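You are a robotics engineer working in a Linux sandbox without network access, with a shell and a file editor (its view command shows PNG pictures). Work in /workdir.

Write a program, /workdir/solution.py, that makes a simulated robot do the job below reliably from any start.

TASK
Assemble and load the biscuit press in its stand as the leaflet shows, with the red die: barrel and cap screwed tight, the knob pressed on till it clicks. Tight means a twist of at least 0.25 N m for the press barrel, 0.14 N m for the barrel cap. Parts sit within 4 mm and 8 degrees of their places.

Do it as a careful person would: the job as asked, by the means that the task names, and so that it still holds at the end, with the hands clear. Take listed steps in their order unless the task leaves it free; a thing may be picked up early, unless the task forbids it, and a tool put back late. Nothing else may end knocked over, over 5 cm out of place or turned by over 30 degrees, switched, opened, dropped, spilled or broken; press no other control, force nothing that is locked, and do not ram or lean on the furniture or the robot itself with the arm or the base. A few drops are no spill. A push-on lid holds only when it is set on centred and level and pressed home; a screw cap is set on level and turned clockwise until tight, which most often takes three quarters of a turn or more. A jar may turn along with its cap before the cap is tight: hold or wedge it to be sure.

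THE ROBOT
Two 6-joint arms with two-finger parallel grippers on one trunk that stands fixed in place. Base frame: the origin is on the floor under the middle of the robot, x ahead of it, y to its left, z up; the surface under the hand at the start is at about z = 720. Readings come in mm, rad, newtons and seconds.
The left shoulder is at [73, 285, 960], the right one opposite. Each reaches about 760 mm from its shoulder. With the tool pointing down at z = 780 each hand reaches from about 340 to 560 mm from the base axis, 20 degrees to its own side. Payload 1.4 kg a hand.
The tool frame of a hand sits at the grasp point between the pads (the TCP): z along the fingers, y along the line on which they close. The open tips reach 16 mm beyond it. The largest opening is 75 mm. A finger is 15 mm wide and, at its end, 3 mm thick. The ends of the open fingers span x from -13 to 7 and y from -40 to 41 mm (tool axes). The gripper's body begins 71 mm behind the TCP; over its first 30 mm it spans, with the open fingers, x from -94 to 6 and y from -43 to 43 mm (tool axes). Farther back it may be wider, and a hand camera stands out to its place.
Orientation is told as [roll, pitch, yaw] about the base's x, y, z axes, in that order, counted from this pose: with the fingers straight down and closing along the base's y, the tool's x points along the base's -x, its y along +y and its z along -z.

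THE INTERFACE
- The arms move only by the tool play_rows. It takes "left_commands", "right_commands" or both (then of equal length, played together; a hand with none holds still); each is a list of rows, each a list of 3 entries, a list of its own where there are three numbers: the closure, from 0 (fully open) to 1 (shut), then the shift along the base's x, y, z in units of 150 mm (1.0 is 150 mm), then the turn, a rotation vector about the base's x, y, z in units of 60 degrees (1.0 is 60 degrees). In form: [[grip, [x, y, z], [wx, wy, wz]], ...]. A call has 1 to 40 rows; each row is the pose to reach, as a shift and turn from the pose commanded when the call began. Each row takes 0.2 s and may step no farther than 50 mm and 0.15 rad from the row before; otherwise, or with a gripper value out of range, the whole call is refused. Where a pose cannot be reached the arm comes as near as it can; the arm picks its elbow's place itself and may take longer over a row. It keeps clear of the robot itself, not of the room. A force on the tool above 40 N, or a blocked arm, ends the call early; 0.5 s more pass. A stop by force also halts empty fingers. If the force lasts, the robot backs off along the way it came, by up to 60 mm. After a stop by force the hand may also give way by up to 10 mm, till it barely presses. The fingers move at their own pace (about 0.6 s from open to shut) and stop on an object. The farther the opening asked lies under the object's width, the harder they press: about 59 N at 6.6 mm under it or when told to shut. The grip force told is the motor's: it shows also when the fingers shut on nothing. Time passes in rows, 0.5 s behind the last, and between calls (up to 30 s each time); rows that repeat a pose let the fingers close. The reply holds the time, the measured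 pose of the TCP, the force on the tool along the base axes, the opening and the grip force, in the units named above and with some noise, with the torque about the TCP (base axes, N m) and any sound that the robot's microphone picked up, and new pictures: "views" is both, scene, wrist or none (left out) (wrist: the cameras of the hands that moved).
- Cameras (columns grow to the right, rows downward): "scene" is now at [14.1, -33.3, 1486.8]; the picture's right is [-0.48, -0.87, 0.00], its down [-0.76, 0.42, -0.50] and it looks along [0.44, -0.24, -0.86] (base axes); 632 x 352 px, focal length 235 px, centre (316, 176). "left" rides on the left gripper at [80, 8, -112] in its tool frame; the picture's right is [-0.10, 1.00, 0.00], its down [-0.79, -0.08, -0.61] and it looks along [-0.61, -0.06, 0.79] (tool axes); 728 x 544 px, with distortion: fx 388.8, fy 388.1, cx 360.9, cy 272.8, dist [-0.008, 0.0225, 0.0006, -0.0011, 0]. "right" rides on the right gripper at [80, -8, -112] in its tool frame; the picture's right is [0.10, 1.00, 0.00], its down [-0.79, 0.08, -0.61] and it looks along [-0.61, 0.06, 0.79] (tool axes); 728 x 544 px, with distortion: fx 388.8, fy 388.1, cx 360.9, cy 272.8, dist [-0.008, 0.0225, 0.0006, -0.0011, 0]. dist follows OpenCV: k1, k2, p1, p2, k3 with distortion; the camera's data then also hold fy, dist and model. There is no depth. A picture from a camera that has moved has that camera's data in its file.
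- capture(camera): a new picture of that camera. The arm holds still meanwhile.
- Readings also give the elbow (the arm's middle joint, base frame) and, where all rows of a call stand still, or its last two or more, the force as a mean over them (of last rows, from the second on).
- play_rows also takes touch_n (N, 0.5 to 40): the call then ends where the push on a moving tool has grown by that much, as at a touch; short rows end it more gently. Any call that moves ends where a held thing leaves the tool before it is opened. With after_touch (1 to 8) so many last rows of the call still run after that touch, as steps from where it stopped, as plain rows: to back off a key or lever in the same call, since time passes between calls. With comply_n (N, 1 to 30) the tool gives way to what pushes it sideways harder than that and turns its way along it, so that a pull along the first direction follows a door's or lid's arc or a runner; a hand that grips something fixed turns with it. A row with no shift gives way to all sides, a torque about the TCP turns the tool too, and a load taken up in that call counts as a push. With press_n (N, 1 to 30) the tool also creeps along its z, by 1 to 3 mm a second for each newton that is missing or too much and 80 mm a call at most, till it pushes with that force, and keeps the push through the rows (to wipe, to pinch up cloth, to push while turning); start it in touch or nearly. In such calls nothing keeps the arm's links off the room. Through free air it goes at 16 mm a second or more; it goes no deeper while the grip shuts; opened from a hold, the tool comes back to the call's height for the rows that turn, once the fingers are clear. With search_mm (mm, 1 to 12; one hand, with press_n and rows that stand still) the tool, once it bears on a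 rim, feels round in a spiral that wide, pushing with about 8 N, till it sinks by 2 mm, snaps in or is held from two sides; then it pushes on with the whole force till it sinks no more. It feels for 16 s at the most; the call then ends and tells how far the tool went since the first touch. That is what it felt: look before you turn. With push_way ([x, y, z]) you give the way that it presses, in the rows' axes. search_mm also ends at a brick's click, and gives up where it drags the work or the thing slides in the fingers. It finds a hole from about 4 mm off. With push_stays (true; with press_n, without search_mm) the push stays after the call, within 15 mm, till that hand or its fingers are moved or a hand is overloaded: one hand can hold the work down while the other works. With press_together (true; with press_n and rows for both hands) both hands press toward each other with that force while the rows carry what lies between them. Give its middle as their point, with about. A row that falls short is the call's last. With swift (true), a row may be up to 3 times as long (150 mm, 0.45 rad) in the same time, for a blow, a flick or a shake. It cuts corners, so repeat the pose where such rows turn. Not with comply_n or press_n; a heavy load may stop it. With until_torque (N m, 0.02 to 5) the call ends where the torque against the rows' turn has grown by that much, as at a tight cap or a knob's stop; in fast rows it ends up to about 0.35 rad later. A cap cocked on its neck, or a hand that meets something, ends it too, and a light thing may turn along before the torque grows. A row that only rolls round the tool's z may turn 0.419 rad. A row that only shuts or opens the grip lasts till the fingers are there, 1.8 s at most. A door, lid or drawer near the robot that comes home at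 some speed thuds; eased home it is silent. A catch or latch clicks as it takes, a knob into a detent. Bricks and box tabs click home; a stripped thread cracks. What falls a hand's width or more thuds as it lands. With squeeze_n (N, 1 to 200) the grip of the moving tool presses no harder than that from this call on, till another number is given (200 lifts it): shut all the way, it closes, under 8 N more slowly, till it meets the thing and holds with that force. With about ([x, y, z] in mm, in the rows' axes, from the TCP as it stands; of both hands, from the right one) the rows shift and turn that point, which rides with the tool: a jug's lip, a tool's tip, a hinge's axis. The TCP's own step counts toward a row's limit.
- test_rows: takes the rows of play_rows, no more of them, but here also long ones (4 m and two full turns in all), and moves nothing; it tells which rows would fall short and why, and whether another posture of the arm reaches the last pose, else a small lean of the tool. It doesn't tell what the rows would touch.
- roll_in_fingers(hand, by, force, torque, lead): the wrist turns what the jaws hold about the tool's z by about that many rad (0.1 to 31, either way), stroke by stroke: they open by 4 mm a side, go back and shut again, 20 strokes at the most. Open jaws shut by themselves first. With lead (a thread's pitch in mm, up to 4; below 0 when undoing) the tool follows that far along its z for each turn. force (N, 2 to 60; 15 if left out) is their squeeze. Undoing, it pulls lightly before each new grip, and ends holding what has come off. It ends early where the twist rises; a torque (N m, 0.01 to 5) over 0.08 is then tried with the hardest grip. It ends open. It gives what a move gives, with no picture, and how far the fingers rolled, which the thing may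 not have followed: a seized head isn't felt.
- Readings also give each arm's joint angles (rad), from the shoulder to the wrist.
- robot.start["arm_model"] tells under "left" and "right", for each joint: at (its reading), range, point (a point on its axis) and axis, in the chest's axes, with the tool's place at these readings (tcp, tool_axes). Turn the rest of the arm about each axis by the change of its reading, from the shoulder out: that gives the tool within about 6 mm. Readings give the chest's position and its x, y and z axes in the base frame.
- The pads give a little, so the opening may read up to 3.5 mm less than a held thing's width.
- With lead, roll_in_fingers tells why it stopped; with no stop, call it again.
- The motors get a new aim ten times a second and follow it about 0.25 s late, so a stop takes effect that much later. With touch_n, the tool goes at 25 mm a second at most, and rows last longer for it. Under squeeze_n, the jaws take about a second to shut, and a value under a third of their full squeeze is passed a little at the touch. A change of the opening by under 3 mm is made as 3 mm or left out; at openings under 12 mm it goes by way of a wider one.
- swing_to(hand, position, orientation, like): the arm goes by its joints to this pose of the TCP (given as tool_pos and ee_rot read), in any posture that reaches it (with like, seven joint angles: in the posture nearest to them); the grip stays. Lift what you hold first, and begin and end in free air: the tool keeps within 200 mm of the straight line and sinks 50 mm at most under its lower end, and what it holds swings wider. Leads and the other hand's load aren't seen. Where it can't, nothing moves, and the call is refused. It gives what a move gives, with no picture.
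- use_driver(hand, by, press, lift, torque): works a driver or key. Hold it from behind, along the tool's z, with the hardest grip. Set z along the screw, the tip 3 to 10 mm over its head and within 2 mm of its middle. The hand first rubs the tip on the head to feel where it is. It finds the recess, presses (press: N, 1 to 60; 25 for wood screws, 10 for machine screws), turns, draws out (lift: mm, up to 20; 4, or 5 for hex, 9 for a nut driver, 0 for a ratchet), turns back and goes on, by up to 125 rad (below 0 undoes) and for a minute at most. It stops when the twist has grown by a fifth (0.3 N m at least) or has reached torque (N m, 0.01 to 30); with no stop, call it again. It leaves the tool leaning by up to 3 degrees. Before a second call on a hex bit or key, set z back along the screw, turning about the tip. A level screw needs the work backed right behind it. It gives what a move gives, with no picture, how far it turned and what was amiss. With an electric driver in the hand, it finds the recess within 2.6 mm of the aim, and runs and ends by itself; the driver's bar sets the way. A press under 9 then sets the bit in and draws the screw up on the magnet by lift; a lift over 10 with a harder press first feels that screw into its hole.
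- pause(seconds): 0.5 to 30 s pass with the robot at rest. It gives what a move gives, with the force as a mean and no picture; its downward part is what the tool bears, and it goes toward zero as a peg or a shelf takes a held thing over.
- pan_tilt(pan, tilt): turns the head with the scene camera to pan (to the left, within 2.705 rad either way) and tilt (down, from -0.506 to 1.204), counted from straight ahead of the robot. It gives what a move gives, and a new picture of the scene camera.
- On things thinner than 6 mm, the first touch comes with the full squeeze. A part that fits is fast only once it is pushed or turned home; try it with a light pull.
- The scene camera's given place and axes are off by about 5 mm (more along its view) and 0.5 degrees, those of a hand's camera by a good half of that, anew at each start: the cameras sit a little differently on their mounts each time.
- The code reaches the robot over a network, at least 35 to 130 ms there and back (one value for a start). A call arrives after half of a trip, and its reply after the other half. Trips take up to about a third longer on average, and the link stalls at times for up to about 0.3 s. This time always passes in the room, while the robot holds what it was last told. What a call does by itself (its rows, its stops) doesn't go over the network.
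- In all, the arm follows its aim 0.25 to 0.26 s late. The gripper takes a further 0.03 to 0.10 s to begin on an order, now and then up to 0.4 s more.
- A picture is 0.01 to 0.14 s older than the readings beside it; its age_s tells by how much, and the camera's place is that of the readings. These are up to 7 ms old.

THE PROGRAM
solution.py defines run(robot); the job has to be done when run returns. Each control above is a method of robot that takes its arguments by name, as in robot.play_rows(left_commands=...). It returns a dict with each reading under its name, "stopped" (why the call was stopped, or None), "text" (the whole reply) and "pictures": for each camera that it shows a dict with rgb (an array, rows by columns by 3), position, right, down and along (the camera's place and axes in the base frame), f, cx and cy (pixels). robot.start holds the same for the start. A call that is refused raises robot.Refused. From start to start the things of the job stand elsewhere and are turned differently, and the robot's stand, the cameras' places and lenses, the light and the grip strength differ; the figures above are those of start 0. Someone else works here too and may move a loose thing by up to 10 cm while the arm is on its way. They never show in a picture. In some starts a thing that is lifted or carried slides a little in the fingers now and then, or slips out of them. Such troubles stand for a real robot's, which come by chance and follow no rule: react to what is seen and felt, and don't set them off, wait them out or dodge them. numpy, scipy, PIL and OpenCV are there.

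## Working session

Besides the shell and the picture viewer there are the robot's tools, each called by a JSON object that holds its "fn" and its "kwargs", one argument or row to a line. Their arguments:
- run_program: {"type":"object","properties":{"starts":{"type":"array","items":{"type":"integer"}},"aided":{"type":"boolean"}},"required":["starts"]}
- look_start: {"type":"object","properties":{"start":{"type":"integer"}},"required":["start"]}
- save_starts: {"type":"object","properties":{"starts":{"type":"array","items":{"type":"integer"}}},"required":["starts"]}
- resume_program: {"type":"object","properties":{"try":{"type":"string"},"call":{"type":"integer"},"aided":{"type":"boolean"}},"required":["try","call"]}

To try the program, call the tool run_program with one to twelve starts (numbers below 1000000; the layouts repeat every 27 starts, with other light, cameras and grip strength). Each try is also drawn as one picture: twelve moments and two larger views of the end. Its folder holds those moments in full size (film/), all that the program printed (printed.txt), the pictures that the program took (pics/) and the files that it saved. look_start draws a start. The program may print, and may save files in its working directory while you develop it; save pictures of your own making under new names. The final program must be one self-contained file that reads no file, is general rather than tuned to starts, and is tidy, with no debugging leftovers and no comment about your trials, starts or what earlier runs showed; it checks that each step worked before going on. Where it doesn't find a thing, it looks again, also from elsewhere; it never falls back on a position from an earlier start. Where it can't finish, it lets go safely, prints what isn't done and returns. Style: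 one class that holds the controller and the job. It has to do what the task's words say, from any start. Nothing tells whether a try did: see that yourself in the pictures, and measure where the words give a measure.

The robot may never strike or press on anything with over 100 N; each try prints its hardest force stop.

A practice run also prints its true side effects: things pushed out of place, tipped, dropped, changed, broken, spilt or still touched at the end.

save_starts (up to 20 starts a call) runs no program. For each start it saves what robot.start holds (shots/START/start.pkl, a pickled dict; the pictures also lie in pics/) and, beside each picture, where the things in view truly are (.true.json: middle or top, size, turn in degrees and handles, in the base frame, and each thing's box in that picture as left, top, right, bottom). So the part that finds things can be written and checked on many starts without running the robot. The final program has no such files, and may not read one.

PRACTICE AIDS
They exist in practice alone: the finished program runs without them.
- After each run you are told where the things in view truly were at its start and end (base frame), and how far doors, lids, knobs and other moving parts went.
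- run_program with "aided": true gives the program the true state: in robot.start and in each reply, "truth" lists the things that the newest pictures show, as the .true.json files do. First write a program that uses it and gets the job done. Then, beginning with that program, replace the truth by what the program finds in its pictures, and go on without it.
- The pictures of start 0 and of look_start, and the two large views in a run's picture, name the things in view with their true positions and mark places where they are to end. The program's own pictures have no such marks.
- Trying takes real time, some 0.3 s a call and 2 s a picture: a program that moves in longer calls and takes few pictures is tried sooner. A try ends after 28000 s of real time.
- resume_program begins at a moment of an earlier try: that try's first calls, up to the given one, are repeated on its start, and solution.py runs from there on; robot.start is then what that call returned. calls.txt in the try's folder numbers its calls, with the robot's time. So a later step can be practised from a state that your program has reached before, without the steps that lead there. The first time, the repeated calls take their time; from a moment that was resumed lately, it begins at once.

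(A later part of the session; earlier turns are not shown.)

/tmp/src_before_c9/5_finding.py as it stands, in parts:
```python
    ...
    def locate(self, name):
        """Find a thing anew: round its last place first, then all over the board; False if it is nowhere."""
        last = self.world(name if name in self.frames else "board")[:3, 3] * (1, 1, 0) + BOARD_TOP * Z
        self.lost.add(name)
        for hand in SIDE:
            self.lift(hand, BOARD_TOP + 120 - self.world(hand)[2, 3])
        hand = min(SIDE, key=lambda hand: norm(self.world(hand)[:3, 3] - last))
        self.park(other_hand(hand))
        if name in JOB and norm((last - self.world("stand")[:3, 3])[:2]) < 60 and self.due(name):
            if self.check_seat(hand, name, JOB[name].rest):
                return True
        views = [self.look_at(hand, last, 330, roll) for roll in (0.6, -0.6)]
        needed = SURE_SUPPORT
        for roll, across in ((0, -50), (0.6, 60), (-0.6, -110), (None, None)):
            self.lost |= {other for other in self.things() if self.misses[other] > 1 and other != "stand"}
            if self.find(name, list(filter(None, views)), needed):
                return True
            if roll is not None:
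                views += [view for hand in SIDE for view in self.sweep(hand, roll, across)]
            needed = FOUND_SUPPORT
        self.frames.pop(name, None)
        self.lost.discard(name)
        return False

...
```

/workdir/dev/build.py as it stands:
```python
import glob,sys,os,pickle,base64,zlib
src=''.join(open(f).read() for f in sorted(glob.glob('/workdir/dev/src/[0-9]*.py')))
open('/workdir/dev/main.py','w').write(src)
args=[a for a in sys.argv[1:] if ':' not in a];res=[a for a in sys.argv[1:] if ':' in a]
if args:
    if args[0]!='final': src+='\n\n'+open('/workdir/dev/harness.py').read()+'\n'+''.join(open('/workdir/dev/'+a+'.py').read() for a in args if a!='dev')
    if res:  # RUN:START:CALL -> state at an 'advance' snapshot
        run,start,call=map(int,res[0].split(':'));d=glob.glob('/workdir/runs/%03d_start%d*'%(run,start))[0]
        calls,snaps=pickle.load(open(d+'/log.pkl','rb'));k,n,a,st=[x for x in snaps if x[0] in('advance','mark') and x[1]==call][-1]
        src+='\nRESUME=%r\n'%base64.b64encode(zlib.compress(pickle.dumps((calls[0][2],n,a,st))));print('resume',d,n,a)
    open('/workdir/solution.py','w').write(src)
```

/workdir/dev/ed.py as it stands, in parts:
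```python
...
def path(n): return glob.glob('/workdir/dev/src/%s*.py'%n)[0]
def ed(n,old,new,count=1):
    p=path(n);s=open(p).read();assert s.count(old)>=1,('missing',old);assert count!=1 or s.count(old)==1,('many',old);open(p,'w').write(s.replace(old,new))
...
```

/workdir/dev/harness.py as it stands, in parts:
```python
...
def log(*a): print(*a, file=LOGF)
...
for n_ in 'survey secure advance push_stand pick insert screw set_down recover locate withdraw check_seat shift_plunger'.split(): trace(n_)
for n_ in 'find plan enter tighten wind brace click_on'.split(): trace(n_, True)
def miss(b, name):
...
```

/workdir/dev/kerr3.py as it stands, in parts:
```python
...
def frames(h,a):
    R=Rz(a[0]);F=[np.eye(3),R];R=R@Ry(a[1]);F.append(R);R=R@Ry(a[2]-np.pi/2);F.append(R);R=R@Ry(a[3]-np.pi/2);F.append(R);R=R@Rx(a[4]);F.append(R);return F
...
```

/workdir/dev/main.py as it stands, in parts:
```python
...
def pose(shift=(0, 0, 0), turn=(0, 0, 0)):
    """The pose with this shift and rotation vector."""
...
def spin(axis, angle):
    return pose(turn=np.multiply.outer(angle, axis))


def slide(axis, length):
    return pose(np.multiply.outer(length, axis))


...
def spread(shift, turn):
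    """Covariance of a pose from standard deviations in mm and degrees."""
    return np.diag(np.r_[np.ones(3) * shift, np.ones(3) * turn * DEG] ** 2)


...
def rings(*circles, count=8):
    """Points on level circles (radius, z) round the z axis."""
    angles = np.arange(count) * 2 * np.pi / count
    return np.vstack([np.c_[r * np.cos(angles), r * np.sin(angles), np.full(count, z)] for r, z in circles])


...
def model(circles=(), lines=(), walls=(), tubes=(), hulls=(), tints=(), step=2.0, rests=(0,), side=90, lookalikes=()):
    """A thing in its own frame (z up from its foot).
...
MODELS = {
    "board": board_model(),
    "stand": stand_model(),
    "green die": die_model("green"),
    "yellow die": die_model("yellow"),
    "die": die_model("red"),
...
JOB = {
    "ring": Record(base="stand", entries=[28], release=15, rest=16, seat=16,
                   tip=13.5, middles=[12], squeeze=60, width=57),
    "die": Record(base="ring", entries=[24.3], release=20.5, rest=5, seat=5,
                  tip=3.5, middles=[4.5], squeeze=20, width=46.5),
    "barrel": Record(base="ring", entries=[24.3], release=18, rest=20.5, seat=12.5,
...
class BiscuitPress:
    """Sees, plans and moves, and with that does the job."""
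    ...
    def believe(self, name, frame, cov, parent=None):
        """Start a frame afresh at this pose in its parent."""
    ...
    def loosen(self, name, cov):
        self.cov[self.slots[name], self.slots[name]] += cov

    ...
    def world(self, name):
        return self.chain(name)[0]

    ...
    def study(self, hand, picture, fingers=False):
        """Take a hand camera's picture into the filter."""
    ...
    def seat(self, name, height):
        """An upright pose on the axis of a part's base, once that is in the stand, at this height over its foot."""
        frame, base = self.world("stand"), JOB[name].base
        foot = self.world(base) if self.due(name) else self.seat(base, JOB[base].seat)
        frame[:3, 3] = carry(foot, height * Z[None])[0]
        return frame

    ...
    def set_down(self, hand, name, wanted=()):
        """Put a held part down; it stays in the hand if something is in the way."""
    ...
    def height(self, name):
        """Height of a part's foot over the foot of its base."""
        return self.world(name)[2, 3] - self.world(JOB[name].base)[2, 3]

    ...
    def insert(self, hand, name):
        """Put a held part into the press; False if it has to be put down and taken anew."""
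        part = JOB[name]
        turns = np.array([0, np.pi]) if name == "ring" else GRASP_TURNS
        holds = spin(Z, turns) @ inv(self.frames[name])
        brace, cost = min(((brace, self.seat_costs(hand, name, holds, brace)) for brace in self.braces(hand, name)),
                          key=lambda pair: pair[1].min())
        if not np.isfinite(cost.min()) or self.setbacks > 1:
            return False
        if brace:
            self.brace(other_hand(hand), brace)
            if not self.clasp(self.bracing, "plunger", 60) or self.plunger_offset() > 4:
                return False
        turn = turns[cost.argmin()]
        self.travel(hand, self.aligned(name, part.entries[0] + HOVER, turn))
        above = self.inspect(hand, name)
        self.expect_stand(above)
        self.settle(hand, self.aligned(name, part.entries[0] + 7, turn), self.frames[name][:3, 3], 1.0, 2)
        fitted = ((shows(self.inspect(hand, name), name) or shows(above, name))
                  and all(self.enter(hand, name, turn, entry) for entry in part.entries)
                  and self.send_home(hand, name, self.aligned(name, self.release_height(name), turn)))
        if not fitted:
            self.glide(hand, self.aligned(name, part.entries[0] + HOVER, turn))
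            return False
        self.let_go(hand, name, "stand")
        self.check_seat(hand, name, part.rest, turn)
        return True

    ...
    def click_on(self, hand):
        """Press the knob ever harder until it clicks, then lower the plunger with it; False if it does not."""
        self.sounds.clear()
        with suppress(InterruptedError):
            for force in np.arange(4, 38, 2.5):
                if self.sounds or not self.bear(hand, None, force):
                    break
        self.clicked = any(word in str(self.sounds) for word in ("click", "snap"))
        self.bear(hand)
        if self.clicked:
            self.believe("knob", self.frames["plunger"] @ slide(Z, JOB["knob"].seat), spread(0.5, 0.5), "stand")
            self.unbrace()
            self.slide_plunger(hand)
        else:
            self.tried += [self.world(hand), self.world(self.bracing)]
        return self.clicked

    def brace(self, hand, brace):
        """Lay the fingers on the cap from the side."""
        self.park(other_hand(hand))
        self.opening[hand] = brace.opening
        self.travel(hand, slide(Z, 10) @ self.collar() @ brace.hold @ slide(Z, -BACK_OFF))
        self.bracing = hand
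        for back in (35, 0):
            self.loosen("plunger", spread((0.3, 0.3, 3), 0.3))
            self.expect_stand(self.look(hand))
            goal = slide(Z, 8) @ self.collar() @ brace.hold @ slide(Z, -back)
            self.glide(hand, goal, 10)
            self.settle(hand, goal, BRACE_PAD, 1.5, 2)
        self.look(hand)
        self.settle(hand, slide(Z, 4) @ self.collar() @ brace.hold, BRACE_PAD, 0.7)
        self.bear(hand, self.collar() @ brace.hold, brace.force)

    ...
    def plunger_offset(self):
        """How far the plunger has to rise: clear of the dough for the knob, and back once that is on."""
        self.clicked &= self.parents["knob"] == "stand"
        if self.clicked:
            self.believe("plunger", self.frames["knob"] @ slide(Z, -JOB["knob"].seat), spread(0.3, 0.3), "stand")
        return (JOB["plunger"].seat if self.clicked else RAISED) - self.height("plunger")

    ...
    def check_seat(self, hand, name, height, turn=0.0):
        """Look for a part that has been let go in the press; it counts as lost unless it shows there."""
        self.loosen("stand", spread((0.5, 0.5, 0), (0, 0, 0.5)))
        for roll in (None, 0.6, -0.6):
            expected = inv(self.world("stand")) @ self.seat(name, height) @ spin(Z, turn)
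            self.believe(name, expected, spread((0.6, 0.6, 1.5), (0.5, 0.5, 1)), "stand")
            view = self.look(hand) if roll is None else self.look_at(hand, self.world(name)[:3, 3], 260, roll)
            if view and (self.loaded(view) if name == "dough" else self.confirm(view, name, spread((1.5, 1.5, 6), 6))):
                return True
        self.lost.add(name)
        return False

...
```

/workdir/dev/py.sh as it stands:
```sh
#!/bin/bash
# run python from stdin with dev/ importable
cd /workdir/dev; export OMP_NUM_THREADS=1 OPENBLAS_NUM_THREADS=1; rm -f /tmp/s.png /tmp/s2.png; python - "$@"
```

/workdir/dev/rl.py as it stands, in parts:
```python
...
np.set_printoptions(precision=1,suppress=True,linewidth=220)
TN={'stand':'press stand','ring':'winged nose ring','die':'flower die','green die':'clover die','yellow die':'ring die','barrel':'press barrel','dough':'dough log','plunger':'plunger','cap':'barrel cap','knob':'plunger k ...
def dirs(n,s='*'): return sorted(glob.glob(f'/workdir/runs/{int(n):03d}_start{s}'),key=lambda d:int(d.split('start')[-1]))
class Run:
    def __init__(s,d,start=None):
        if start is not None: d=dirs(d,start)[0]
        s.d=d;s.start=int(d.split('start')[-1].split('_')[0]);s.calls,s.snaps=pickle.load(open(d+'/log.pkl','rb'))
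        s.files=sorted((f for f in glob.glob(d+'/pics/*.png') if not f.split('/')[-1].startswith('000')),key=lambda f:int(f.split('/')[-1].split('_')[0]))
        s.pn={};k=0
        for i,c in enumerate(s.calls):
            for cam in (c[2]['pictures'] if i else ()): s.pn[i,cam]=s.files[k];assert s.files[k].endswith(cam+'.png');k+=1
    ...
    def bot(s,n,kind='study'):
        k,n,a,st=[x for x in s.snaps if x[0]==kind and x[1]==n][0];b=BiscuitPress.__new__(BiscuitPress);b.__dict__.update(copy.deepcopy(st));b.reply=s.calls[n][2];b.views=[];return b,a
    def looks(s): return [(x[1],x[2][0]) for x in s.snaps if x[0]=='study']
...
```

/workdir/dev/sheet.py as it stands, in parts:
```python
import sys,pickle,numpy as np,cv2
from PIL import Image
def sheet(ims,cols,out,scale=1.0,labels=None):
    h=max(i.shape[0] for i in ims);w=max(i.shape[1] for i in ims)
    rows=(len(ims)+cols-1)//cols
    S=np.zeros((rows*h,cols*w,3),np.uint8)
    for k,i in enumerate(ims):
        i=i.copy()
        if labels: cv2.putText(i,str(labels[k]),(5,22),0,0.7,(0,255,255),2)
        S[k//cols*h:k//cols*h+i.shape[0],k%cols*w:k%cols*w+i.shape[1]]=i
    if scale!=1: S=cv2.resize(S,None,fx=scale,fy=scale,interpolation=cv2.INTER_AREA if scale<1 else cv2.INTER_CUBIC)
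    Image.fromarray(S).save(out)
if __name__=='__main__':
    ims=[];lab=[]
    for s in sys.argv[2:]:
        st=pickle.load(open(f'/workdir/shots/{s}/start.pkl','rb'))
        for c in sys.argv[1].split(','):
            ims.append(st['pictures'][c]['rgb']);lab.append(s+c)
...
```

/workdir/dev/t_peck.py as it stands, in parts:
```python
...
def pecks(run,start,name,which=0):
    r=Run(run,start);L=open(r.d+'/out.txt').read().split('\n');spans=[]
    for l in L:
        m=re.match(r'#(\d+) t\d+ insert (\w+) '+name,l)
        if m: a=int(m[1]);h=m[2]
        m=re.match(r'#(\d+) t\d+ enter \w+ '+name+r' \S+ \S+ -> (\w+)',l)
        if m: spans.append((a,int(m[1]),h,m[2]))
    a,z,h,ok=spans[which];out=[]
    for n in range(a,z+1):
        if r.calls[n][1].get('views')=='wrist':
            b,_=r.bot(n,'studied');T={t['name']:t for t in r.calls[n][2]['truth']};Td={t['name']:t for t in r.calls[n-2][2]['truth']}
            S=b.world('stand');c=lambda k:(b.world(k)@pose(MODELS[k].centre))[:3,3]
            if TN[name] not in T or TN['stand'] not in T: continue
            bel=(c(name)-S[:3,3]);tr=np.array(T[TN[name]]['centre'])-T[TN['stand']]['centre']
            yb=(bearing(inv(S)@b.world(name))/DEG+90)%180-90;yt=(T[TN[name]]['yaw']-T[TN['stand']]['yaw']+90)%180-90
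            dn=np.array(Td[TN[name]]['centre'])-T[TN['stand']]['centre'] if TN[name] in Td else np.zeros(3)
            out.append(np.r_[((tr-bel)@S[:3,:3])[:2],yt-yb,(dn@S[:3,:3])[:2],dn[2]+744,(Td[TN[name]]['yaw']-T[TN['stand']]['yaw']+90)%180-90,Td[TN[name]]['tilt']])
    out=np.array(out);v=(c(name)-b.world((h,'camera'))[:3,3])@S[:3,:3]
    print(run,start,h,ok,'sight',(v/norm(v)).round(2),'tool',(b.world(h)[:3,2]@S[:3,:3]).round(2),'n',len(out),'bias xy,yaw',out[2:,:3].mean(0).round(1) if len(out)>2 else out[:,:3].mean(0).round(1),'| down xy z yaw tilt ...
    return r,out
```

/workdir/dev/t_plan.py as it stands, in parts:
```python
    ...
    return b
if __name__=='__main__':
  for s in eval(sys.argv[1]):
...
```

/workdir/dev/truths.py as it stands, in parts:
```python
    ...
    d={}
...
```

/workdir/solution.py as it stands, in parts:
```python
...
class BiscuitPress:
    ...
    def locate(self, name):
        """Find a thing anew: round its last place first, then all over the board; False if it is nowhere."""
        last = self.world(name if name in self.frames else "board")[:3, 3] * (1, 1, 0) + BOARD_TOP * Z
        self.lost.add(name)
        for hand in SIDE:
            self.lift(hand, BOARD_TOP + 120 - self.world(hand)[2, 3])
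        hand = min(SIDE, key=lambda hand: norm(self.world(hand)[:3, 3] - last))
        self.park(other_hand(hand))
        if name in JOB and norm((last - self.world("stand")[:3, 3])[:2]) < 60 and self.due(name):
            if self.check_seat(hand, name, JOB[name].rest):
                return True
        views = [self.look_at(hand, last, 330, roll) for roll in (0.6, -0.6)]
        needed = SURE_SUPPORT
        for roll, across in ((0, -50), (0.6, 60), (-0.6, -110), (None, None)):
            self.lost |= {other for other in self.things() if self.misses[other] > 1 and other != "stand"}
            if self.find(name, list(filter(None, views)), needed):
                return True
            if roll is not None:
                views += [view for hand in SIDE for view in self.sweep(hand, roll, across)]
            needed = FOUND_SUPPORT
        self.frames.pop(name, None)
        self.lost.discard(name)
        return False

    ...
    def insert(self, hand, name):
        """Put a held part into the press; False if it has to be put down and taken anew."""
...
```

View /tmp/s.png

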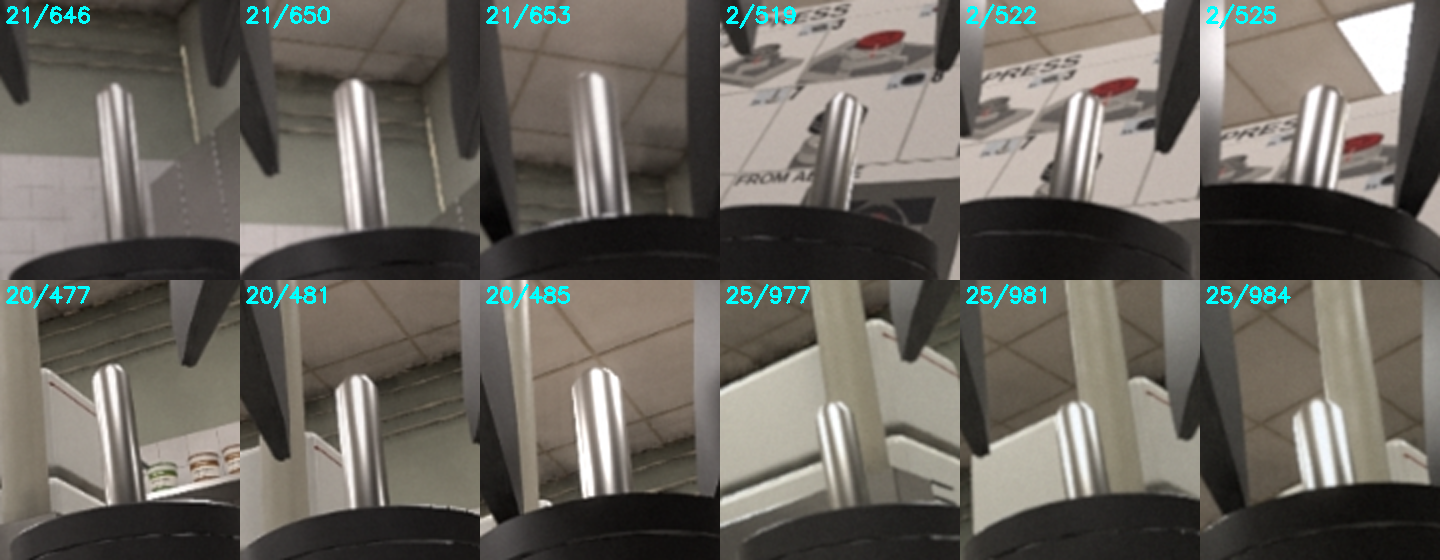

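```bash
cd /workdir/dev; cat > t_rod.py <<'E'
from rl import *
import re,os,main
cases=[]
for n in (28,29):
  for d in dirs(n):
    if not os.path.exists(d+'/log.pkl'): continue
    r=Run(d);L=open(d+'/out.txt').read()
    m=re.search(r'#(\d+) t\d+ brace (\w+) ',L)
    if not m: continue
    c=int(m[1]);a=[int(x[1]) for x in re.finditer(r'#(\d+) t\d+ check_seat \w+ plunger',L) if int(x[1])<c][-1]
    ks=[k for k,hh in r.looks() if k>a][:1]+[k for k,hh in r.looks() if k<c][-3:]
    for k in ks:
        b,(hh,f)=r.bot(k);T={t['name']:t for t in r.calls[k][2]['truth']}
        if 'plunger' in T and 'barrel cap' in T: cases.append((n,r.start,ks.index(k),b,hh,r.pic(k,hh),T['plunger']['centre'][2]-T['barrel cap']['centre'][2]))
def test(shape,sz):
    MODELS['plunger']=shape;out={}
    for n,s,i,b0,hh,pic,tru in cases:
        b=copy.deepcopy(b0);rel=lambda:(b.world('plunger')@pose(MODELS['plunger'].centre)-b.world('cap')@pose(MODELS['cap'].centre))[2,3]
        b.frames['plunger']=b.frames['plunger']@slide(Z,22-rel())
        b.loosen('plunger',spread((0,0,sz),0));v=b.study(hh,pic);x=v.seen.get('plunger')
        out.setdefault(i,[]).append('%5.1f%s'%(rel()-tru,' ' if x and x.good else '!'))
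    for i in out: print(i,''.join(out[i]))
print('  ',' '.join('%5.0f'%c[6] for c in cases if c[2]==3))
base=dict(tubes=[(0, 20.26, 0.3, 12.1), (0, 4.9, 12.1, 63), (0, 3, 63, 66.3)],tints=[("steel", rings((16, 8), (1, 45)))], rests=(0, 106), side=106)
if __name__=='__main__':
  for k in (1,4):
    print('tip x',k);test(model(circles=[(20.26, 12.1), (20.5, 0.3)]+k*[(3, 66.3)], walls=[(20.7, 1, 11), (4.9, 14, 62)],**base),6)
E
./py.sh < t_rod.py
```

```text
      21    13    14    13    22    13    23    23    21    23    21    10     9
tip x 1
0   1.6   9.0!  2.8   0.3   1.3   1.8   0.7   0.3   1.0   0.3   0.5   2.3   0.7 
1   0.9   4.9  13.5   5.7   0.1   1.3   1.1  -1.4   0.3  31.8   0.7  11.7  13.0!
2   0.9   8.8   0.1   7.8   0.3  10.7   0.9  -0.0   0.2   0.2   4.8  11.9! 13.0!
3   0.9   9.1   5.3  10.6   1.0   9.3   0.5  -0.1  -0.1  -0.3   2.1  11.9  12.4 
tip x 4
0   1.6   8.6   2.8   0.3   1.2   1.7   0.8   0.3   0.9   0.4   0.6   2.2   0.8 
1   0.9   4.5  16.5   5.7  -4.1   1.3   1.1   5.4   0.3   0.4   0.7  14.1  19.1 
2   0.9   8.9!  0.2  -0.1   0.3   1.3   0.9  -0.0   0.1   0.2   0.4   0.3   1.7 
3   0.9   0.9   5.4  10.7   1.0  13.2   0.5  -0.2  -0.2  -0.3  -0.3  12.0! 13.0!
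```

```bash
cd /workdir/dev; ./py.sh <<'E'
from ed import *
ed(8,'''            self.loosen("plunger", spread((0.3, 0.3, 3), 0.3))
''','''            self.loosen("plunger", spread(0.3, 0.3))
''')
ed(8,''' or self.plunger_offset() > 4:''',''':''')
ed(8,'''        for roll in (None, 0.6, -0.6):
            expected = inv(self.world("stand")) @ self.seat(name, height) @ spin(Z, turn)
            self.believe(name, expected, spread((0.6, 0.6, 1.5), (0.5, 0.5, 1)), "stand")
''','''        for roll in (None, 0.6, -0.6):
            expected = inv(self.world("stand")) @ self.seat(name, height) @ spin(Z, turn)
            self.believe(name, expected, spread((0.6, 0.6, 5 if name == "plunger" else 1.5), (0.5, 0.5, 1)), "stand")
''')
ed(8,'''            self.tried += [self.world(hand), self.world(self.bracing)]
''','''            self.tried += [self.world(hand), self.world(self.bracing)]
            self.loosen("plunger", spread((0, 0, 3), 0))
''')
ed(5,'''            if self.check_seat(hand, name, JOB[name].rest):''','''            if self.check_seat(hand, name, self.height(name) if self.parents[name] == "stand" else JOB[name].rest):''')
ed(8,'''            self.loosen("plunger", spread((0, 0, 3), 0))
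''','')
ed(8,'''            if not fitted:
                self.set_down(hand, name)
''','''            if not fitted:
                self.set_down(hand, name)
                self.lost |= {"plunger"} if name == "knob" else set()
''')
E
grep -n "def locate" -A14 src/5_finding.py; sed -i "s/'find plan enter tighten wind brace click_on'/'find plan enter tighten wind brace click_on plough plan_shift'/" harness.py; cat >> harness.py <<'E'
_rub = BiscuitPress.rub
def rub(b, hand, name, goal, height):
    h0, n0 = b.height(name), b.robot.n; _rub(b, hand, name, goal, height)
    if b.robot.n > n0: log('   #%d rub %s x%d %.1f -> %.1f (%.1f)' % (b.robot.n, name, b.robot.n - n0, h0, b.height(name), height), tru(b.reply, *b.watch))
BiscuitPress.rub = rub
E
python build.py dev
```

```text
156:    def locate(self, name):
157-        """Find a thing anew: round its last place first, then all over the board; False if it is nowhere."""
158-        last = self.world(name if name in self.frames else "board")[:3, 3] * (1, 1, 0) + BOARD_TOP * Z
159-        self.lost.add(name)
160-        for hand in SIDE:
161-            self.lift(hand, BOARD_TOP + 120 - self.world(hand)[2, 3])
162-        hand = min(SIDE, key=lambda hand: norm(self.world(hand)[:3, 3] - last))
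163-        self.park(other_hand(hand))
164-        if name in JOB and norm((last - self.world("stand")[:3, 3])[:2]) < 60 and self.due(name):
165-            if self.check_seat(hand, name, self.height(name) if self.parents[name] == "stand" else JOB[name].rest):
166-                return True
167-        views = [self.look_at(hand, last, 330, roll) for roll in (0.6, -0.6)]
168-        needed = SURE_SUPPORT
169-        for roll, across in ((0, -50), (0.6, 60), (-0.6, -110), (None, None)):
170-            self.lost |= {other for other in self.things() if self.misses[other] > 1 and other != "stand"}
```

```bash
cd /workdir/dev; ./py.sh <<'E'
from ed import *
ed(5,'''            if self.check_seat(hand, name, self.height(name) if self.parents[name] == "stand" else JOB[name].rest):''','''            inside = self.parents.get(name) == "stand"
            if self.check_seat(hand, name, self.height(name) if inside else JOB[name].rest):''')
ed(5,'''        self.frames.pop(name, None)
''','''        self.frames.pop(name, None)
        self.parents.pop(name, None)
''')
E
python build.py dev
python -c "
import sys;sys.path.insert(0,'/workdir');import ast;ast.parse(open('/workdir/solution.py').read())"
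```

```text
(no output)
```

{"fn": "run_program", "kwargs": {
  "starts": [25,52,2,11,12,16,3,24],
  "aided": true
}}

```text
start 25: the program ran to its end; ended at 1057 s after 444 calls; force stops 0; side effects: none; picture: runs/030_start25/film.png
truly, at the start (base frame, mm): press stand middle [566.0, -344.0, 744.0], turned 170.0 degrees; winged nose ring middle [355.0, 21.0, 740.0], turned -88.0 degrees; flower die middle [427.0, 218.0, 734.0], turned -65.0 degrees; dough log middle [368.0, -309.0, 765.0], turned 64.0 degrees; plunger middle [373.0, -224.0, 763.0], turned 92.0 degrees; press barrel middle [550.0, 59.0, 757.0], turned -67.0 degrees; barrel cap middle [601.0, -145.0, 739.0], turned 107.0 degrees; plunger knob middle [391.0, -144.0, 744.0], turned 30.0 degrees; white prep board middle [505.0, -100.0, 725.0], turned -90.0 degrees; clover die middle [510.0, 165.0, 734.0], turned -90.0 degrees; ring die middle [590.0, 140.0, 734.0], turned -90.0 degrees
truly, at the end (base frame, mm): press stand middle [566.0, -344.0, 744.0], turned 169.0 degrees; winged nose ring middle [567.0, -344.0, 758.0], turned 168.0 degrees; flower die middle [567.0, -343.0, 754.0], turned -147.0 degrees; plunger middle [567.0, -344.0, 862.0], turned -15.0 degrees; press barrel middle [567.0, -344.0, 809.0], turned -2.0 degrees; barrel cap middle [567.0, -344.0, 857.0], turned -138.0 degrees; plunger knob middle [391.0, -144.0, 744.0], turned 30.0 degrees; clover die middle [510.0, 165.0, 734.0], turned -90.0 degrees; white prep board middle [505.0, -100.0, 725.0], turned -90.0 degrees
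truly, parts that move: pasta roller crank turns from 0 (shut) to 360 (open) degrees: -0 at the start, -0 to -0 on the way, -0 at the end; cooking apple basket slides from 0 (shut) to 250 (open) mm: 0 at the start, 0 to 0 on the way, 0 at the end
Not done: fitting the knob (the stand cannot be moved).

start 52: the program ran to its end; ended at 1021 s after 447 calls; force stops 0; side effects: none; picture: runs/030_start52/film.png
truly, at the start (base frame, mm): press stand middle [566.0, -344.0, 744.0], turned 170.0 degrees; winged nose ring middle [355.0, 21.0, 740.0], turned -88.0 degrees; flower die middle [427.0, 218.0, 734.0], turned -65.0 degrees; dough log middle [368.0, -309.0, 765.0], turned 64.0 degrees; plunger middle [373.0, -224.0, 763.0], turned 92.0 degrees; press barrel middle [550.0, 59.0, 757.0], turned -67.0 degrees; barrel cap middle [601.0, -145.0, 739.0], turned 107.0 degrees; plunger knob middle [391.0, -144.0, 744.0], turned 30.0 degrees; white prep board middle [505.0, -100.0, 725.0], turned -90.0 degrees; clover die middle [510.0, 165.0, 734.0], turned -90.0 degrees; ring die middle [590.0, 140.0, 734.0], turned -90.0 degrees
truly, at the end (base frame, mm): press stand middle [566.0, -344.0, 744.0], turned 169.0 degrees; winged nose ring middle [566.0, -344.0, 758.0], turned 169.0 degrees; flower die middle [566.0, -345.0, 754.0], turned -109.0 degrees; plunger middle [566.0, -344.0, 862.0], turned 114.0 degrees; press barrel middle [566.0, -344.0, 809.0], turned -135.0 degrees; barrel cap middle [566.0, -344.0, 857.0], turned -75.0 degrees; plunger knob middle [391.0, -144.0, 744.0], turned 30.0 degrees; clover die middle [510.0, 165.0, 734.0], turned -90.0 degrees; white prep board middle [505.0, -100.0, 725.0], turned -90.0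 degrees
truly, parts that move: pasta roller crank turns from 0 (shut) to 360 (open) degrees: -0 at the start, -0 to -0 on the way, -0 at the end; cooking apple basket slides from 0 (shut) to 250 (open) mm: 0 at the start, 0 to 0 on the way, 0 at the end
Not done: fitting the knob (the stand cannot be moved).

start 2: the program ran to its end; ended at 1256 s after 541 calls; force stops 0; side effects: none; picture: runs/030_start2/film.png
truly, at the start (base frame, mm): press stand middle [557.0, 151.0, 744.0], turned -138.0 degrees; winged nose ring middle [249.0, 190.0, 742.0], turned 68.0 degrees; flower die middle [380.0, 189.0, 734.0], turned 40.0 degrees; dough log middle [375.0, 48.0, 765.0], turned -80.0 degrees; plunger middle [627.0, -139.0, 763.0], turned 151.0 degrees; press barrel middle [464.0, 227.0, 757.0], turned 127.0 degrees; barrel cap middle [539.0, -161.0, 739.0], turned -113.0 degrees; plunger knob middle [634.0, 89.0, 744.0], turned 116.0 degrees; white prep board middle [432.0, 138.0, 725.0], turned -49.0 degrees; clover die middle [262.0, 341.0, 734.0], turned -49.0 degrees; ring die middle [339.0, 375.0, 734.0], turned -49.0 degrees; biscuit press leaflet middle [612.0, 446.0, 1005.0], turned -46.0 degrees
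truly, at the end (base frame, mm): press stand middle [558.0, 150.0, 744.0], turned -139.0 degrees; winged nose ring middle [557.0, 150.0, 758.0], turned -139.0 degrees; plunger middle [558.0, 150.0, 862.0], turned 151.0 degrees; press barrel middle [557.0, 150.0, 809.0], turned -98.0 degrees; barrel cap middle [557.0, 150.0, 857.0], turned 95.0 degrees; plunger knob middle [558.0, 150.0, 898.0], turned 43.0 degrees; clover die middle [262.0, 341.0, 734.0], turned -49.0 degrees; ring die middle [339.0, 374.0, 734.0], turned -49.0 degrees; biscuit press leaflet middle [612.0, 446.0, 1005.0], turned -46.0 degrees; white prep board middle [432.0, 137.0, 725.0], turned -49.0 degrees
truly, parts that move: pasta roller crank turns from 0 (shut) to 360 (open) degrees: -0 at the start, -0 to -0 on the way, -0 at the end; pasta roller front roll turns from 0 (shut) to 360 (open) degrees: 0 at the start, 0 to 0 on the way, 0 at the end; cooking apple basket slides from 0 (shut) to 250 (open) mm: 0 at the start, 0 to 0 on the way, 0 at the end; pasta roller back roll turns from 0 (shut) to 360 (open) degrees: -0 at the start, -0 to -0 on the way, -0 at the end

start 11: the program ran to its end; ended at 1152 s after 505 calls; force stops 0; side effects: none; picture: runs/030_start11/film.png
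truly, at the start (base frame, mm): press stand middle [434.0, -26.0, 744.0], turned -161.0 degrees; winged nose ring middle [318.0, 323.0, 742.0], turned 132.0 degrees; flower die middle [279.0, 29.0, 734.0], turned 56.0 degrees; dough log middle [500.0, -364.0, 765.0], turned -54.0 degrees; plunger middle [484.0, -289.0, 763.0], turned -20.0 degrees; press barrel middle [386.0, 134.0, 757.0], turned 134.0 degrees; barrel cap middle [474.0, -198.0, 739.0], turned 142.0 degrees; plunger knob middle [288.0, -158.0, 744.0], turned 78.0 degrees; clover die middle [425.0, 256.0, 734.0], turned -94.0 degrees; ring die middle [503.0, 225.0, 734.0], turned -94.0 degrees; sugared doughnut middle [378.0, -569.0, 888.0]; white prep board middle [401.0, -8.0, 725.0], turned -94.0 degrees; sugared doughnut middle [470.0, -571.0, 888.0]; pasta roller crank middle [703.0, -245.0, 928.0], turned to -0.0 degrees (shut 0.0, open 360.0); doughnut tray middle [425.0, -630.0, 878.0], turned -90.0 degrees; cooking apple middle [321.0, -524.0, 666.0], turned -8.0 degrees
truly, at the end (base frame, mm): press stand middle [434.0, -25.0, 744.0], turned -161.0 degrees; winged nose ring middle [434.0, -25.0, 758.0], turned 18.0 degrees; plunger middle [433.0, -26.0, 862.0], turned -54.0 degrees; press barrel middle [434.0, -25.0, 809.0], turned -141.0 degrees; barrel cap middle [434.0, -25.0, 857.0], turned -36.0 degrees; plunger knob middle [433.0, -26.0, 898.0], turned 171.0 degrees; sugared doughnut middle [378.0, -569.0, 888.0]; clover die middle [426.0, 256.0, 734.0], turned -94.0 degrees; doughnut tray middle [425.0, -630.0, 878.0], turned -90.0 degrees; sugared doughnut middle [380.0, -688.0, 888.0]; cooking apple middle [321.0, -524.0, 666.0], turned -8.0 degrees; ring die middle [503.0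, 225.0, 734.0], turned -94.0 degrees; sugared doughnut middle [471.0, -688.0, 888.0]; cooking apple middle [435.0, -517.0, 666.0], turned 2.0 degrees; cooking apple middle [329.0, -617.0, 666.0], turned -29.0 degrees; cooking apple basket middle [409.0, -618.0, 669.0], slid to 0.0 (shut 0.0, open 250.0)
truly, parts that move: pasta roller crank turns from 0 (shut) to 360 (open) degrees: -0 at the start, -0 to -0 on the way, -0 at the end; cooking apple basket slides from 0 (shut) to 250 (open) mm: 0 at the start, 0 to 0 on the way, 0 at the end

start 12: the program ran to its end; ended at 1093 s after 495 calls; force stops 0; side effects: none; picture: runs/030_start12/film.png
truly, at the start (base frame, mm): press stand middle [383.0, -109.0, 744.0], turned -89.0 degrees; winged nose ring middle [266.0, 12.0, 742.0], turned 5.0 degrees; flower die middle [362.0, 80.0, 734.0], turned -53.0 degrees; dough log middle [510.0, -156.0, 765.0], turned -78.0 degrees; plunger middle [325.0, -340.0, 763.0], turned -13.0 degrees; press barrel middle [524.0, -35.0, 757.0], turned 115.0 degrees; barrel cap middle [553.0, -269.0, 737.0], turned 163.0 degrees; plunger knob middle [266.0, -132.0, 744.0], turned -14.0 degrees; white prep board middle [403.0, -109.0, 725.0], turned -89.0 degrees; clover die middle [406.0, 156.0, 734.0], turned -89.0 degrees; ring die middle [486.0, 132.0, 734.0], turned -89.0 degrees
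truly, at the end (base frame, mm): press stand middle [383.0, -109.0, 744.0], turned -90.0 degrees; winged nose ring middle [383.0, -108.0, 758.0], turned 89.0 degrees; plunger middle [383.0, -109.0, 862.0], turned 17.0 degrees; press barrel middle [383.0, -108.0, 809.0], turned -138.0 degrees; barrel cap middle [383.0, -108.0, 857.0], turned 6.0 degrees; plunger knob middle [383.0, -109.0, 898.0], turned -50.0 degrees; sugared doughnut middle [428.0, -669.0, 888.0]; clover die middle [406.0, 156.0, 734.0], turned -89.0 degrees; sugared doughnut middle [520.0, -671.0, 888.0]; white prep board middle [403.0, -109.0, 725.0], turned -89.0 degrees; ring die middle [486.0, 132.0, 734.0], turned -89.0 degrees; doughnut tray middle [475.0, -730.0, 878.0], turned -90.0 degrees; cooking apple middle [371.0, -624.0, 666.0], turned -8.0 degrees
truly, parts that move: pasta roller crank turns from 0 (shut) to 360 (open) degrees: -0 at the start, -0 to -0 on the way, -0 at the end; cooking apple basket slides from 0 (shut) to 250 (open) mm: 0 at the start, 0 to 0 on the way, 0 at the end; pasta roller front roll turns from 0 (shut) to 360 (open) degrees: 0 at the start, 0 to 0 on the way, 0 at the end

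start 16: the program ran to its end; ended at 1369 s after 638 calls; force stops 0; side effects: none; picture: runs/030_start16/film.png
truly, at the start (base frame, mm): press stand middle [564.0, -151.0, 744.0], turned 136.0 degrees; winged nose ring middle [442.0, 33.0, 742.0], turned 4.0 degrees; flower die middle [364.0, -44.0, 734.0], turned -99.0 degrees; dough log middle [515.0, -432.0, 765.0], turned 8.0 degrees; plunger middle [386.0, -184.0, 763.0], turned -64.0 degrees; press barrel middle [561.0, 18.0, 757.0], turned -69.0 degrees; barrel cap middle [595.0, -307.0, 737.0], turned -47.0 degrees; plunger knob middle [386.0, -388.0, 744.0], turned 38.0 degrees; white prep board middle [454.0, -96.0, 725.0], turned -92.0 degrees; clover die middle [470.0, 168.0, 734.0], turned -92.0 degrees; ring die middle [549.0, 140.0, 734.0], turned -92.0 degrees; pasta roller crank middle [803.0, -345.0, 928.0], turned to -0.0 degrees (shut 0.0, open 360.0); cooking apple middle [421.0, -624.0, 666.0], turned -8.0 degrees
truly, at the end (base frame, mm): press stand middle [564.0, -151.0, 744.0], turned 136.0 degrees; winged nose ring middle [564.0, -151.0, 758.0], turned -45.0 degrees; plunger middle [564.0, -151.0, 862.0], turned -62.0 degrees; press barrel middle [564.0, -151.0, 809.0], turned -97.0 degrees; barrel cap middle [564.0, -151.0, 857.0], turned 149.0 degrees; plunger knob middle [564.0, -151.0, 898.0], turned 35.0 degrees; sugared doughnut middle [478.0, -669.0, 888.0]; clover die middle [470.0, 168.0, 734.0], turned -92.0 degrees; white prep board middle [454.0, -96.0, 725.0], turned -92.0 degrees; sugared doughnut middle [570.0, -671.0, 888.0]
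truly, parts that move: pasta roller crank turns from 0 (shut) to 360 (open) degrees: -0 at the start, -0 to -0 on the way, -0 at the end; cooking apple basket slides from 0 (shut) to 250 (open) mm: 0 at the start, 0 to 0 on the way, 0 at the end; pasta roller front roll turns from 0 (shut) to 360 (open) degrees: 0 at the start, 0 to 0 on the way, 0 at the end

start 3: the program ran to its end; ended at 1082 s after 481 calls; force stops 0; side effects: none; picture: runs/030_start3/film.png
truly, at the start (base frame, mm): press stand middle [419.0, -108.0, 744.0], turned -92.0 degrees; winged nose ring middle [374.0, 34.0, 742.0], turned -125.0 degrees; flower die middle [345.0, 208.0, 734.0], turned 113.0 degrees; dough log middle [429.0, -336.0, 765.0], turned -103.0 degrees; plunger middle [348.0, -222.0, 763.0], turned -124.0 degrees; press barrel middle [532.0, -6.0, 757.0], turned 60.0 degrees; barrel cap middle [525.0, -241.0, 739.0], turned 9.0 degrees; plunger knob middle [551.0, -126.0, 744.0], turned -156.0 degrees; clover die middle [452.0, 156.0, 734.0], turned -92.0 degrees; ring die middle [531.0, 129.0, 734.0], turned -92.0 degrees; white prep board middle [439.0, -109.0, 725.0], turned -92.0 degrees; pasta roller crank middle [753.0, -345.0, 928.0], turned to -0.0 degrees (shut 0.0, open 360.0); cooking apple middle [371.0, -624.0, 666.0], turned -8.0 degrees; biscuit press leaflet middle [766.0, -27.0, 1005.0], turned -88.0 degrees
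truly, at the end (base frame, mm): press stand middle [419.0, -108.0, 744.0], turned -92.0 degrees; winged nose ring middle [419.0, -108.0, 758.0], turned -92.0 degrees; plunger middle [419.0, -108.0, 862.0], turned 150.0 degrees; press barrel middle [419.0, -108.0, 809.0], turned 39.0 degrees; barrel cap middle [419.0, -108.0, 857.0], turned -106.0 degrees; plunger knob middle [419.0, -108.0, 898.0], turned -151.0 degrees; sugared doughnut middle [428.0, -669.0, 888.0]; clover die middle [452.0, 156.0, 734.0], turned -92.0 degrees; sugared doughnut middle [520.0, -671.0, 888.0]; white prep board middle [439.0, -109.0, 725.0], turned -92.0 degrees; doughnut tray middle [475.0, -730.0, 878.0], turned -90.0 degrees; cooking apple middle [371.0, -624.0, 666.0], turned -8.0 degrees; ring die middle [531.0, 129.0, 734.0], turned -92.0 degrees
truly, parts that move: pasta roller crank turns from 0 (shut) to 360 (open) degrees: -0 at the start, -0 to -0 on the way, -0 at the end

start 24: the program ran to its end; ended at 1079 s after 471 calls; force stops 0; side effects: none; picture: runs/030_start24/film.png
truly, at the start (base frame, mm): press stand middle [461.0, -52.0, 744.0], turned -68.0 degrees; winged nose ring middle [573.0, 132.0, 742.0], turned -153.0 degrees; flower die middle [357.0, 80.0, 734.0], turned -84.0 degrees; dough log middle [582.0, -136.0, 765.0], turned -123.0 degrees; plunger middle [520.0, -284.0, 763.0], turned -118.0 degrees; press barrel middle [339.0, 304.0, 757.0], turned -83.0 degrees; barrel cap middle [337.0, -270.0, 739.0], turned -73.0 degrees; plunger knob middle [328.0, -124.0, 744.0], turned 170.0 degrees; white prep board middle [471.0, 39.0, 725.0], turned -91.0 degrees; sugared doughnut middle [478.0, -519.0, 888.0];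 clover die middle [482.0, 304.0, 734.0], turned -91.0 degrees; cooking apple middle [421.0, -474.0, 666.0], turned -8.0 degrees; ring die middle [561.0, 277.0, 734.0], turned -91.0 degrees; sugared doughnut middle [570.0, -521.0, 888.0]; doughnut tray middle [525.0, -580.0, 878.0], turned -90.0 degrees; cooking apple middle [535.0, -467.0, 666.0], turned 2.0 degrees
truly, at the end (base frame, mm): press stand middle [461.0, -52.0, 744.0], turned -68.0 degrees; winged nose ring middle [461.0, -51.0, 758.0], turned 111.0 degrees; plunger middle [461.0, -52.0, 862.0], turned -90.0 degrees; press barrel middle [461.0, -51.0, 809.0], turned 70.0 degrees; barrel cap middle [461.0, -51.0, 857.0], turned 159.0 degrees; plunger knob middle [461.0, -52.0, 898.0], turned -99.0 degrees; sugared doughnut middle [478.0, -519.0, 888.0]; clover die middle [482.0, 304.0, 734.0], turned -91.0 degrees; sugared doughnut middle [570.0, -521.0, 888.0]; doughnut tray middle [525.0, -580.0, 878.0], turned -90.0 degrees; sugared doughnut middle [480.0, -638.0, 888.0]; cooking apple middle [421.0, -474.0, 666.0], turned -8.0 degrees; ring die middle [561.0, 277.0, 734.0], turned -91.0 degrees; sugared doughnut middle [571.0, -638.0, 888.0]; cooking apple middle [429.0, -567.0, 666.0], turned -29.0 degrees; cooking apple middle [535.0, -467.0, 666.0], turned 2.0 degrees
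truly, parts that move: pasta roller crank turns from 0 (shut) to 360 (open) degrees: -0 at the start, -0 to -0 on the way, -0 at the end; cooking apple basket slides from 0 (shut) to 250 (open) mm: 0 at the start, 0 to 0 on the way, 0 at the end
```

```bash
cd /workdir/dev; for s in 25 52 2 11 12 16 3 24; do echo "== $s"; grep -E "STOP|rub|enter|recover|locate|set_down|click_on|tighten|plan_shift|Trace|check_seat" /workdir/runs/030_start$s/out.txt | grep -v "check_seat" | cut -c1-150 | sed -E 's/ t[0-9]+ / /; s/ [0-9.]+s$//' | tr '\n' ';' | cut -c1-2200; echo; done
```

```text
== 25
   #54 rub ring x2 28.6 -> 25.4 (25.8) st[566 -344 744 y170 t0] ri[567 -344 766 y169 t1];#54 enter right ring 0.00 28 -> True;   #57 rub ring x2 23.6 -> 18.3 (20.0) st[566 -344 744 y170 t0] ri[566 -344 758 y169 t1];#61 locate barrel;   #96 rub die x1 23.2 -> 22.3 (22.5) st[566 -344 744 y170 t0] di[568 -344 771 y-143 t1];#96 enter right die 0.79 24.30 -> True;#132 enter right barrel 4.45 24.30 -> True;#240 tighten right barrel -> True;#266 enter right dough 0.00 100 -> True;#295 enter right plunger 3.93 100 -> True;#325 enter right cap 3.67 120 -> True;#330 enter right cap 3.67 100 -> True;#438 tighten right cap -> True;

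== 52
#50 enter right ring 3.14 28 -> True;   #54 rub ring x3 23.8 -> 23.3 (20.0) st[566 -344 744 y170 t0] ri[567 -344 766 y170 t1];   #84 rub die x1 22.8 -> 19.9 (22.1) st[566 -344 744 y170 t0] di[568 -344 770 y-106 t3];#84 enter right die 2.88 24.30 -> True;#89 locate barrel;#118 enter right barrel 2.09 24.30 -> True;#218 tighten right barrel -> True;#244 enter right dough 0.00 100 -> True;#271 enter right plunger 3.14 100 -> True;#304 enter right cap 3.14 120 -> True;#307 enter right cap 3.14 100 -> True;#404 tighten right cap -> False;#441 tighten right cap -> True;

== 2
   #51 rub ring x3 28.8 -> 29.0 (25.8) st[557 151 744 y-138 t0] ri[561 153 770 y-139 t1];   #67 rub ring x3 28.3 -> 24.8 (25.8) st[557 151 744 y-138 t0] ri[558 151 766 y-138 t2];#67 enter left ring 3.14 28 -> True;   #69 rub ring x1 24.1 -> 16.8 (20.0) st[557 151 744 y-138 t0] ri[558 151 758 y-139 t1];#92 enter left die 2.09 24.30 -> True;#99 locate barrel;#125 enter left barrel 1.83 24.30 -> True;#226 tighten left barrel -> True;#252 enter left dough 2.09 100 -> True;#280 enter right plunger 4.45 100 -> True;#313 enter left cap 1.83 120 -> True;#318 enter left cap 1.83 100 -> True;#437 tighten left cap -> True;#441 plan_shift plunger -> (left,[ 0.   6.4 62.6]<150,R{cost=1.10});#512 enter left knob 2.62 66.30 -> True;#536 click_on left -> True;

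== 11
#47 enter left ring 0.00 28 -> True;   #50 rub ring x2 22.9 -> 17.2 (20.0) st[434 -26 744 y-161 t0] ri[434 -25 758 y20 t0];#75 enter right die 2.88 24.30 -> True;#80 locate barrel;#104 enter right barrel 1.83 24.30 -> True;#177 tighten right barrel -> False;#215 tighten right barrel -> False;#244 tighten right barrel -> True;#270 enter right dough 3.93 100 -> True;#297 enter right plunger 4.19 100 -> True;#322 enter right cap 3.40 120 -> True;#325 enter right cap 3.40 100 -> True;#412 tighten right cap -> True;#416 plan_shift plunger -> (right,[-1.3 -5.  62.9]<158,R{cost=1.16});#483 enter right knob 3.93 66.30 -> True;#500 click_on right -> True;

== 12
#36 set_down right barrel ([ 442.6 -372.1  730. ]<0);#65 enter right ring 3.14 28 -> True;   #67 rub ring x1 23.3 -> 17.5 (20.0) st[383 -109 744 y-89 t0] ri[383 -109 759 y90 t0];#89 enter right die 2.09 24.30 -> True;#115 enter right barrel 5.76 24.30 -> True;#212 tighten right barrel -> False;#239 tighten right barrel -> True;#265 enter right dough 0.52 100 -> True;#289 enter right plunger 2.09 100 -> True;#317 enter right cap 5.24 120 -> True;#321 enter right cap 5.24 100 -> True;#397 tighten right cap -> True;#401 plan_shift plunger -> (right,[ 3.8 -0.  62.9]<165,R{cost=1.09});#473 enter right knob 1.83 66.30 -> True;#490 click_on right -> True;

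== 16
#29 locate barrel;#45 set_down left barrel ([382.8 116.3 730. ]<0);   #90 rub ring x3 28.3 -> 29.4 (25.8) st[564 -151 744 y136 t0] ri[567 -150 771 y-42 t1];#101 enter right ring 0.00 28 -> True;#129 enter right die 4.19 24.30 -> True;#136 locate barrel;#163 enter right barrel 3.14 24.30 -> True;#168 locate cap;#271 tighten right barrel -> True;#280 locate dough;#305 enter right dough 4.19 100 -> True;#330 enter right plunger 4.19 100 -> True;#363 enter right cap 4.19 120 -> True;#367 enter right cap 4.19 100 -> True;#469 tighten right cap -> False;#508 tighten right cap -> False;#537 tighten right cap -> True;#544 plan_shift plunger -> (right,[ 2.2 -8.2 61.2]<135,R{cost=1.13});#614 enter right knob 4.45 66.30 -> True;#633 click_on right -> True;

== 3
#44 enter right ring 0.00 28 -> True;#49 locate barrel;#74 enter left die 0.79 24.30 -> True;#107 enter right barrel 0.79 24.30 -> True;#201 tighten right barrel -> False;#230 tighten right barrel -> True;#257 enter right dough 2.09 100 -> True;#281 enter right plunger 2.88 100 -> True;#308 enter right cap 2.09 120 -> True;#311 enter right cap 2.09 100 -> True;#390 tighten right cap -> True;#394 plan_shift plunger -> (right,[-3.7 -1.  62.9]<165,R{cost=1.00});#459 enter right knob 1.83 66.30 -> True;#476 click_on right -> True;

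== 24
#36 set_down left barrel ([ 437.9 -229.2  730. ]<0);#65 enter left ring 0.00 28 -> True;#75 locate die;   #108 rub die x1 23.5 -> 22.5 (22.9) st[461 -52 744 y-68 t0] di[460 -50 773 y-120 t0];#108 enter right die 3.93 24.30 -> True;#134 enter right barrel 5.50 24.30 -> True;#213 tighten right barrel -> True;#236 enter right dough 4.19 100 -> True;#264 enter right plunger 5.50 100 -> True;#293 enter right cap 4.71 120 -> True;#295 enter right cap 4.71 100 -> True;#375 tighten right cap -> True;#379 plan_shift plunger -> (right,[ 4.4 -2.6 62.9]<158,R{cost=1.12});#449 enter right knob 4.19 66.30 -> True;#466 click_on right -> True;
```

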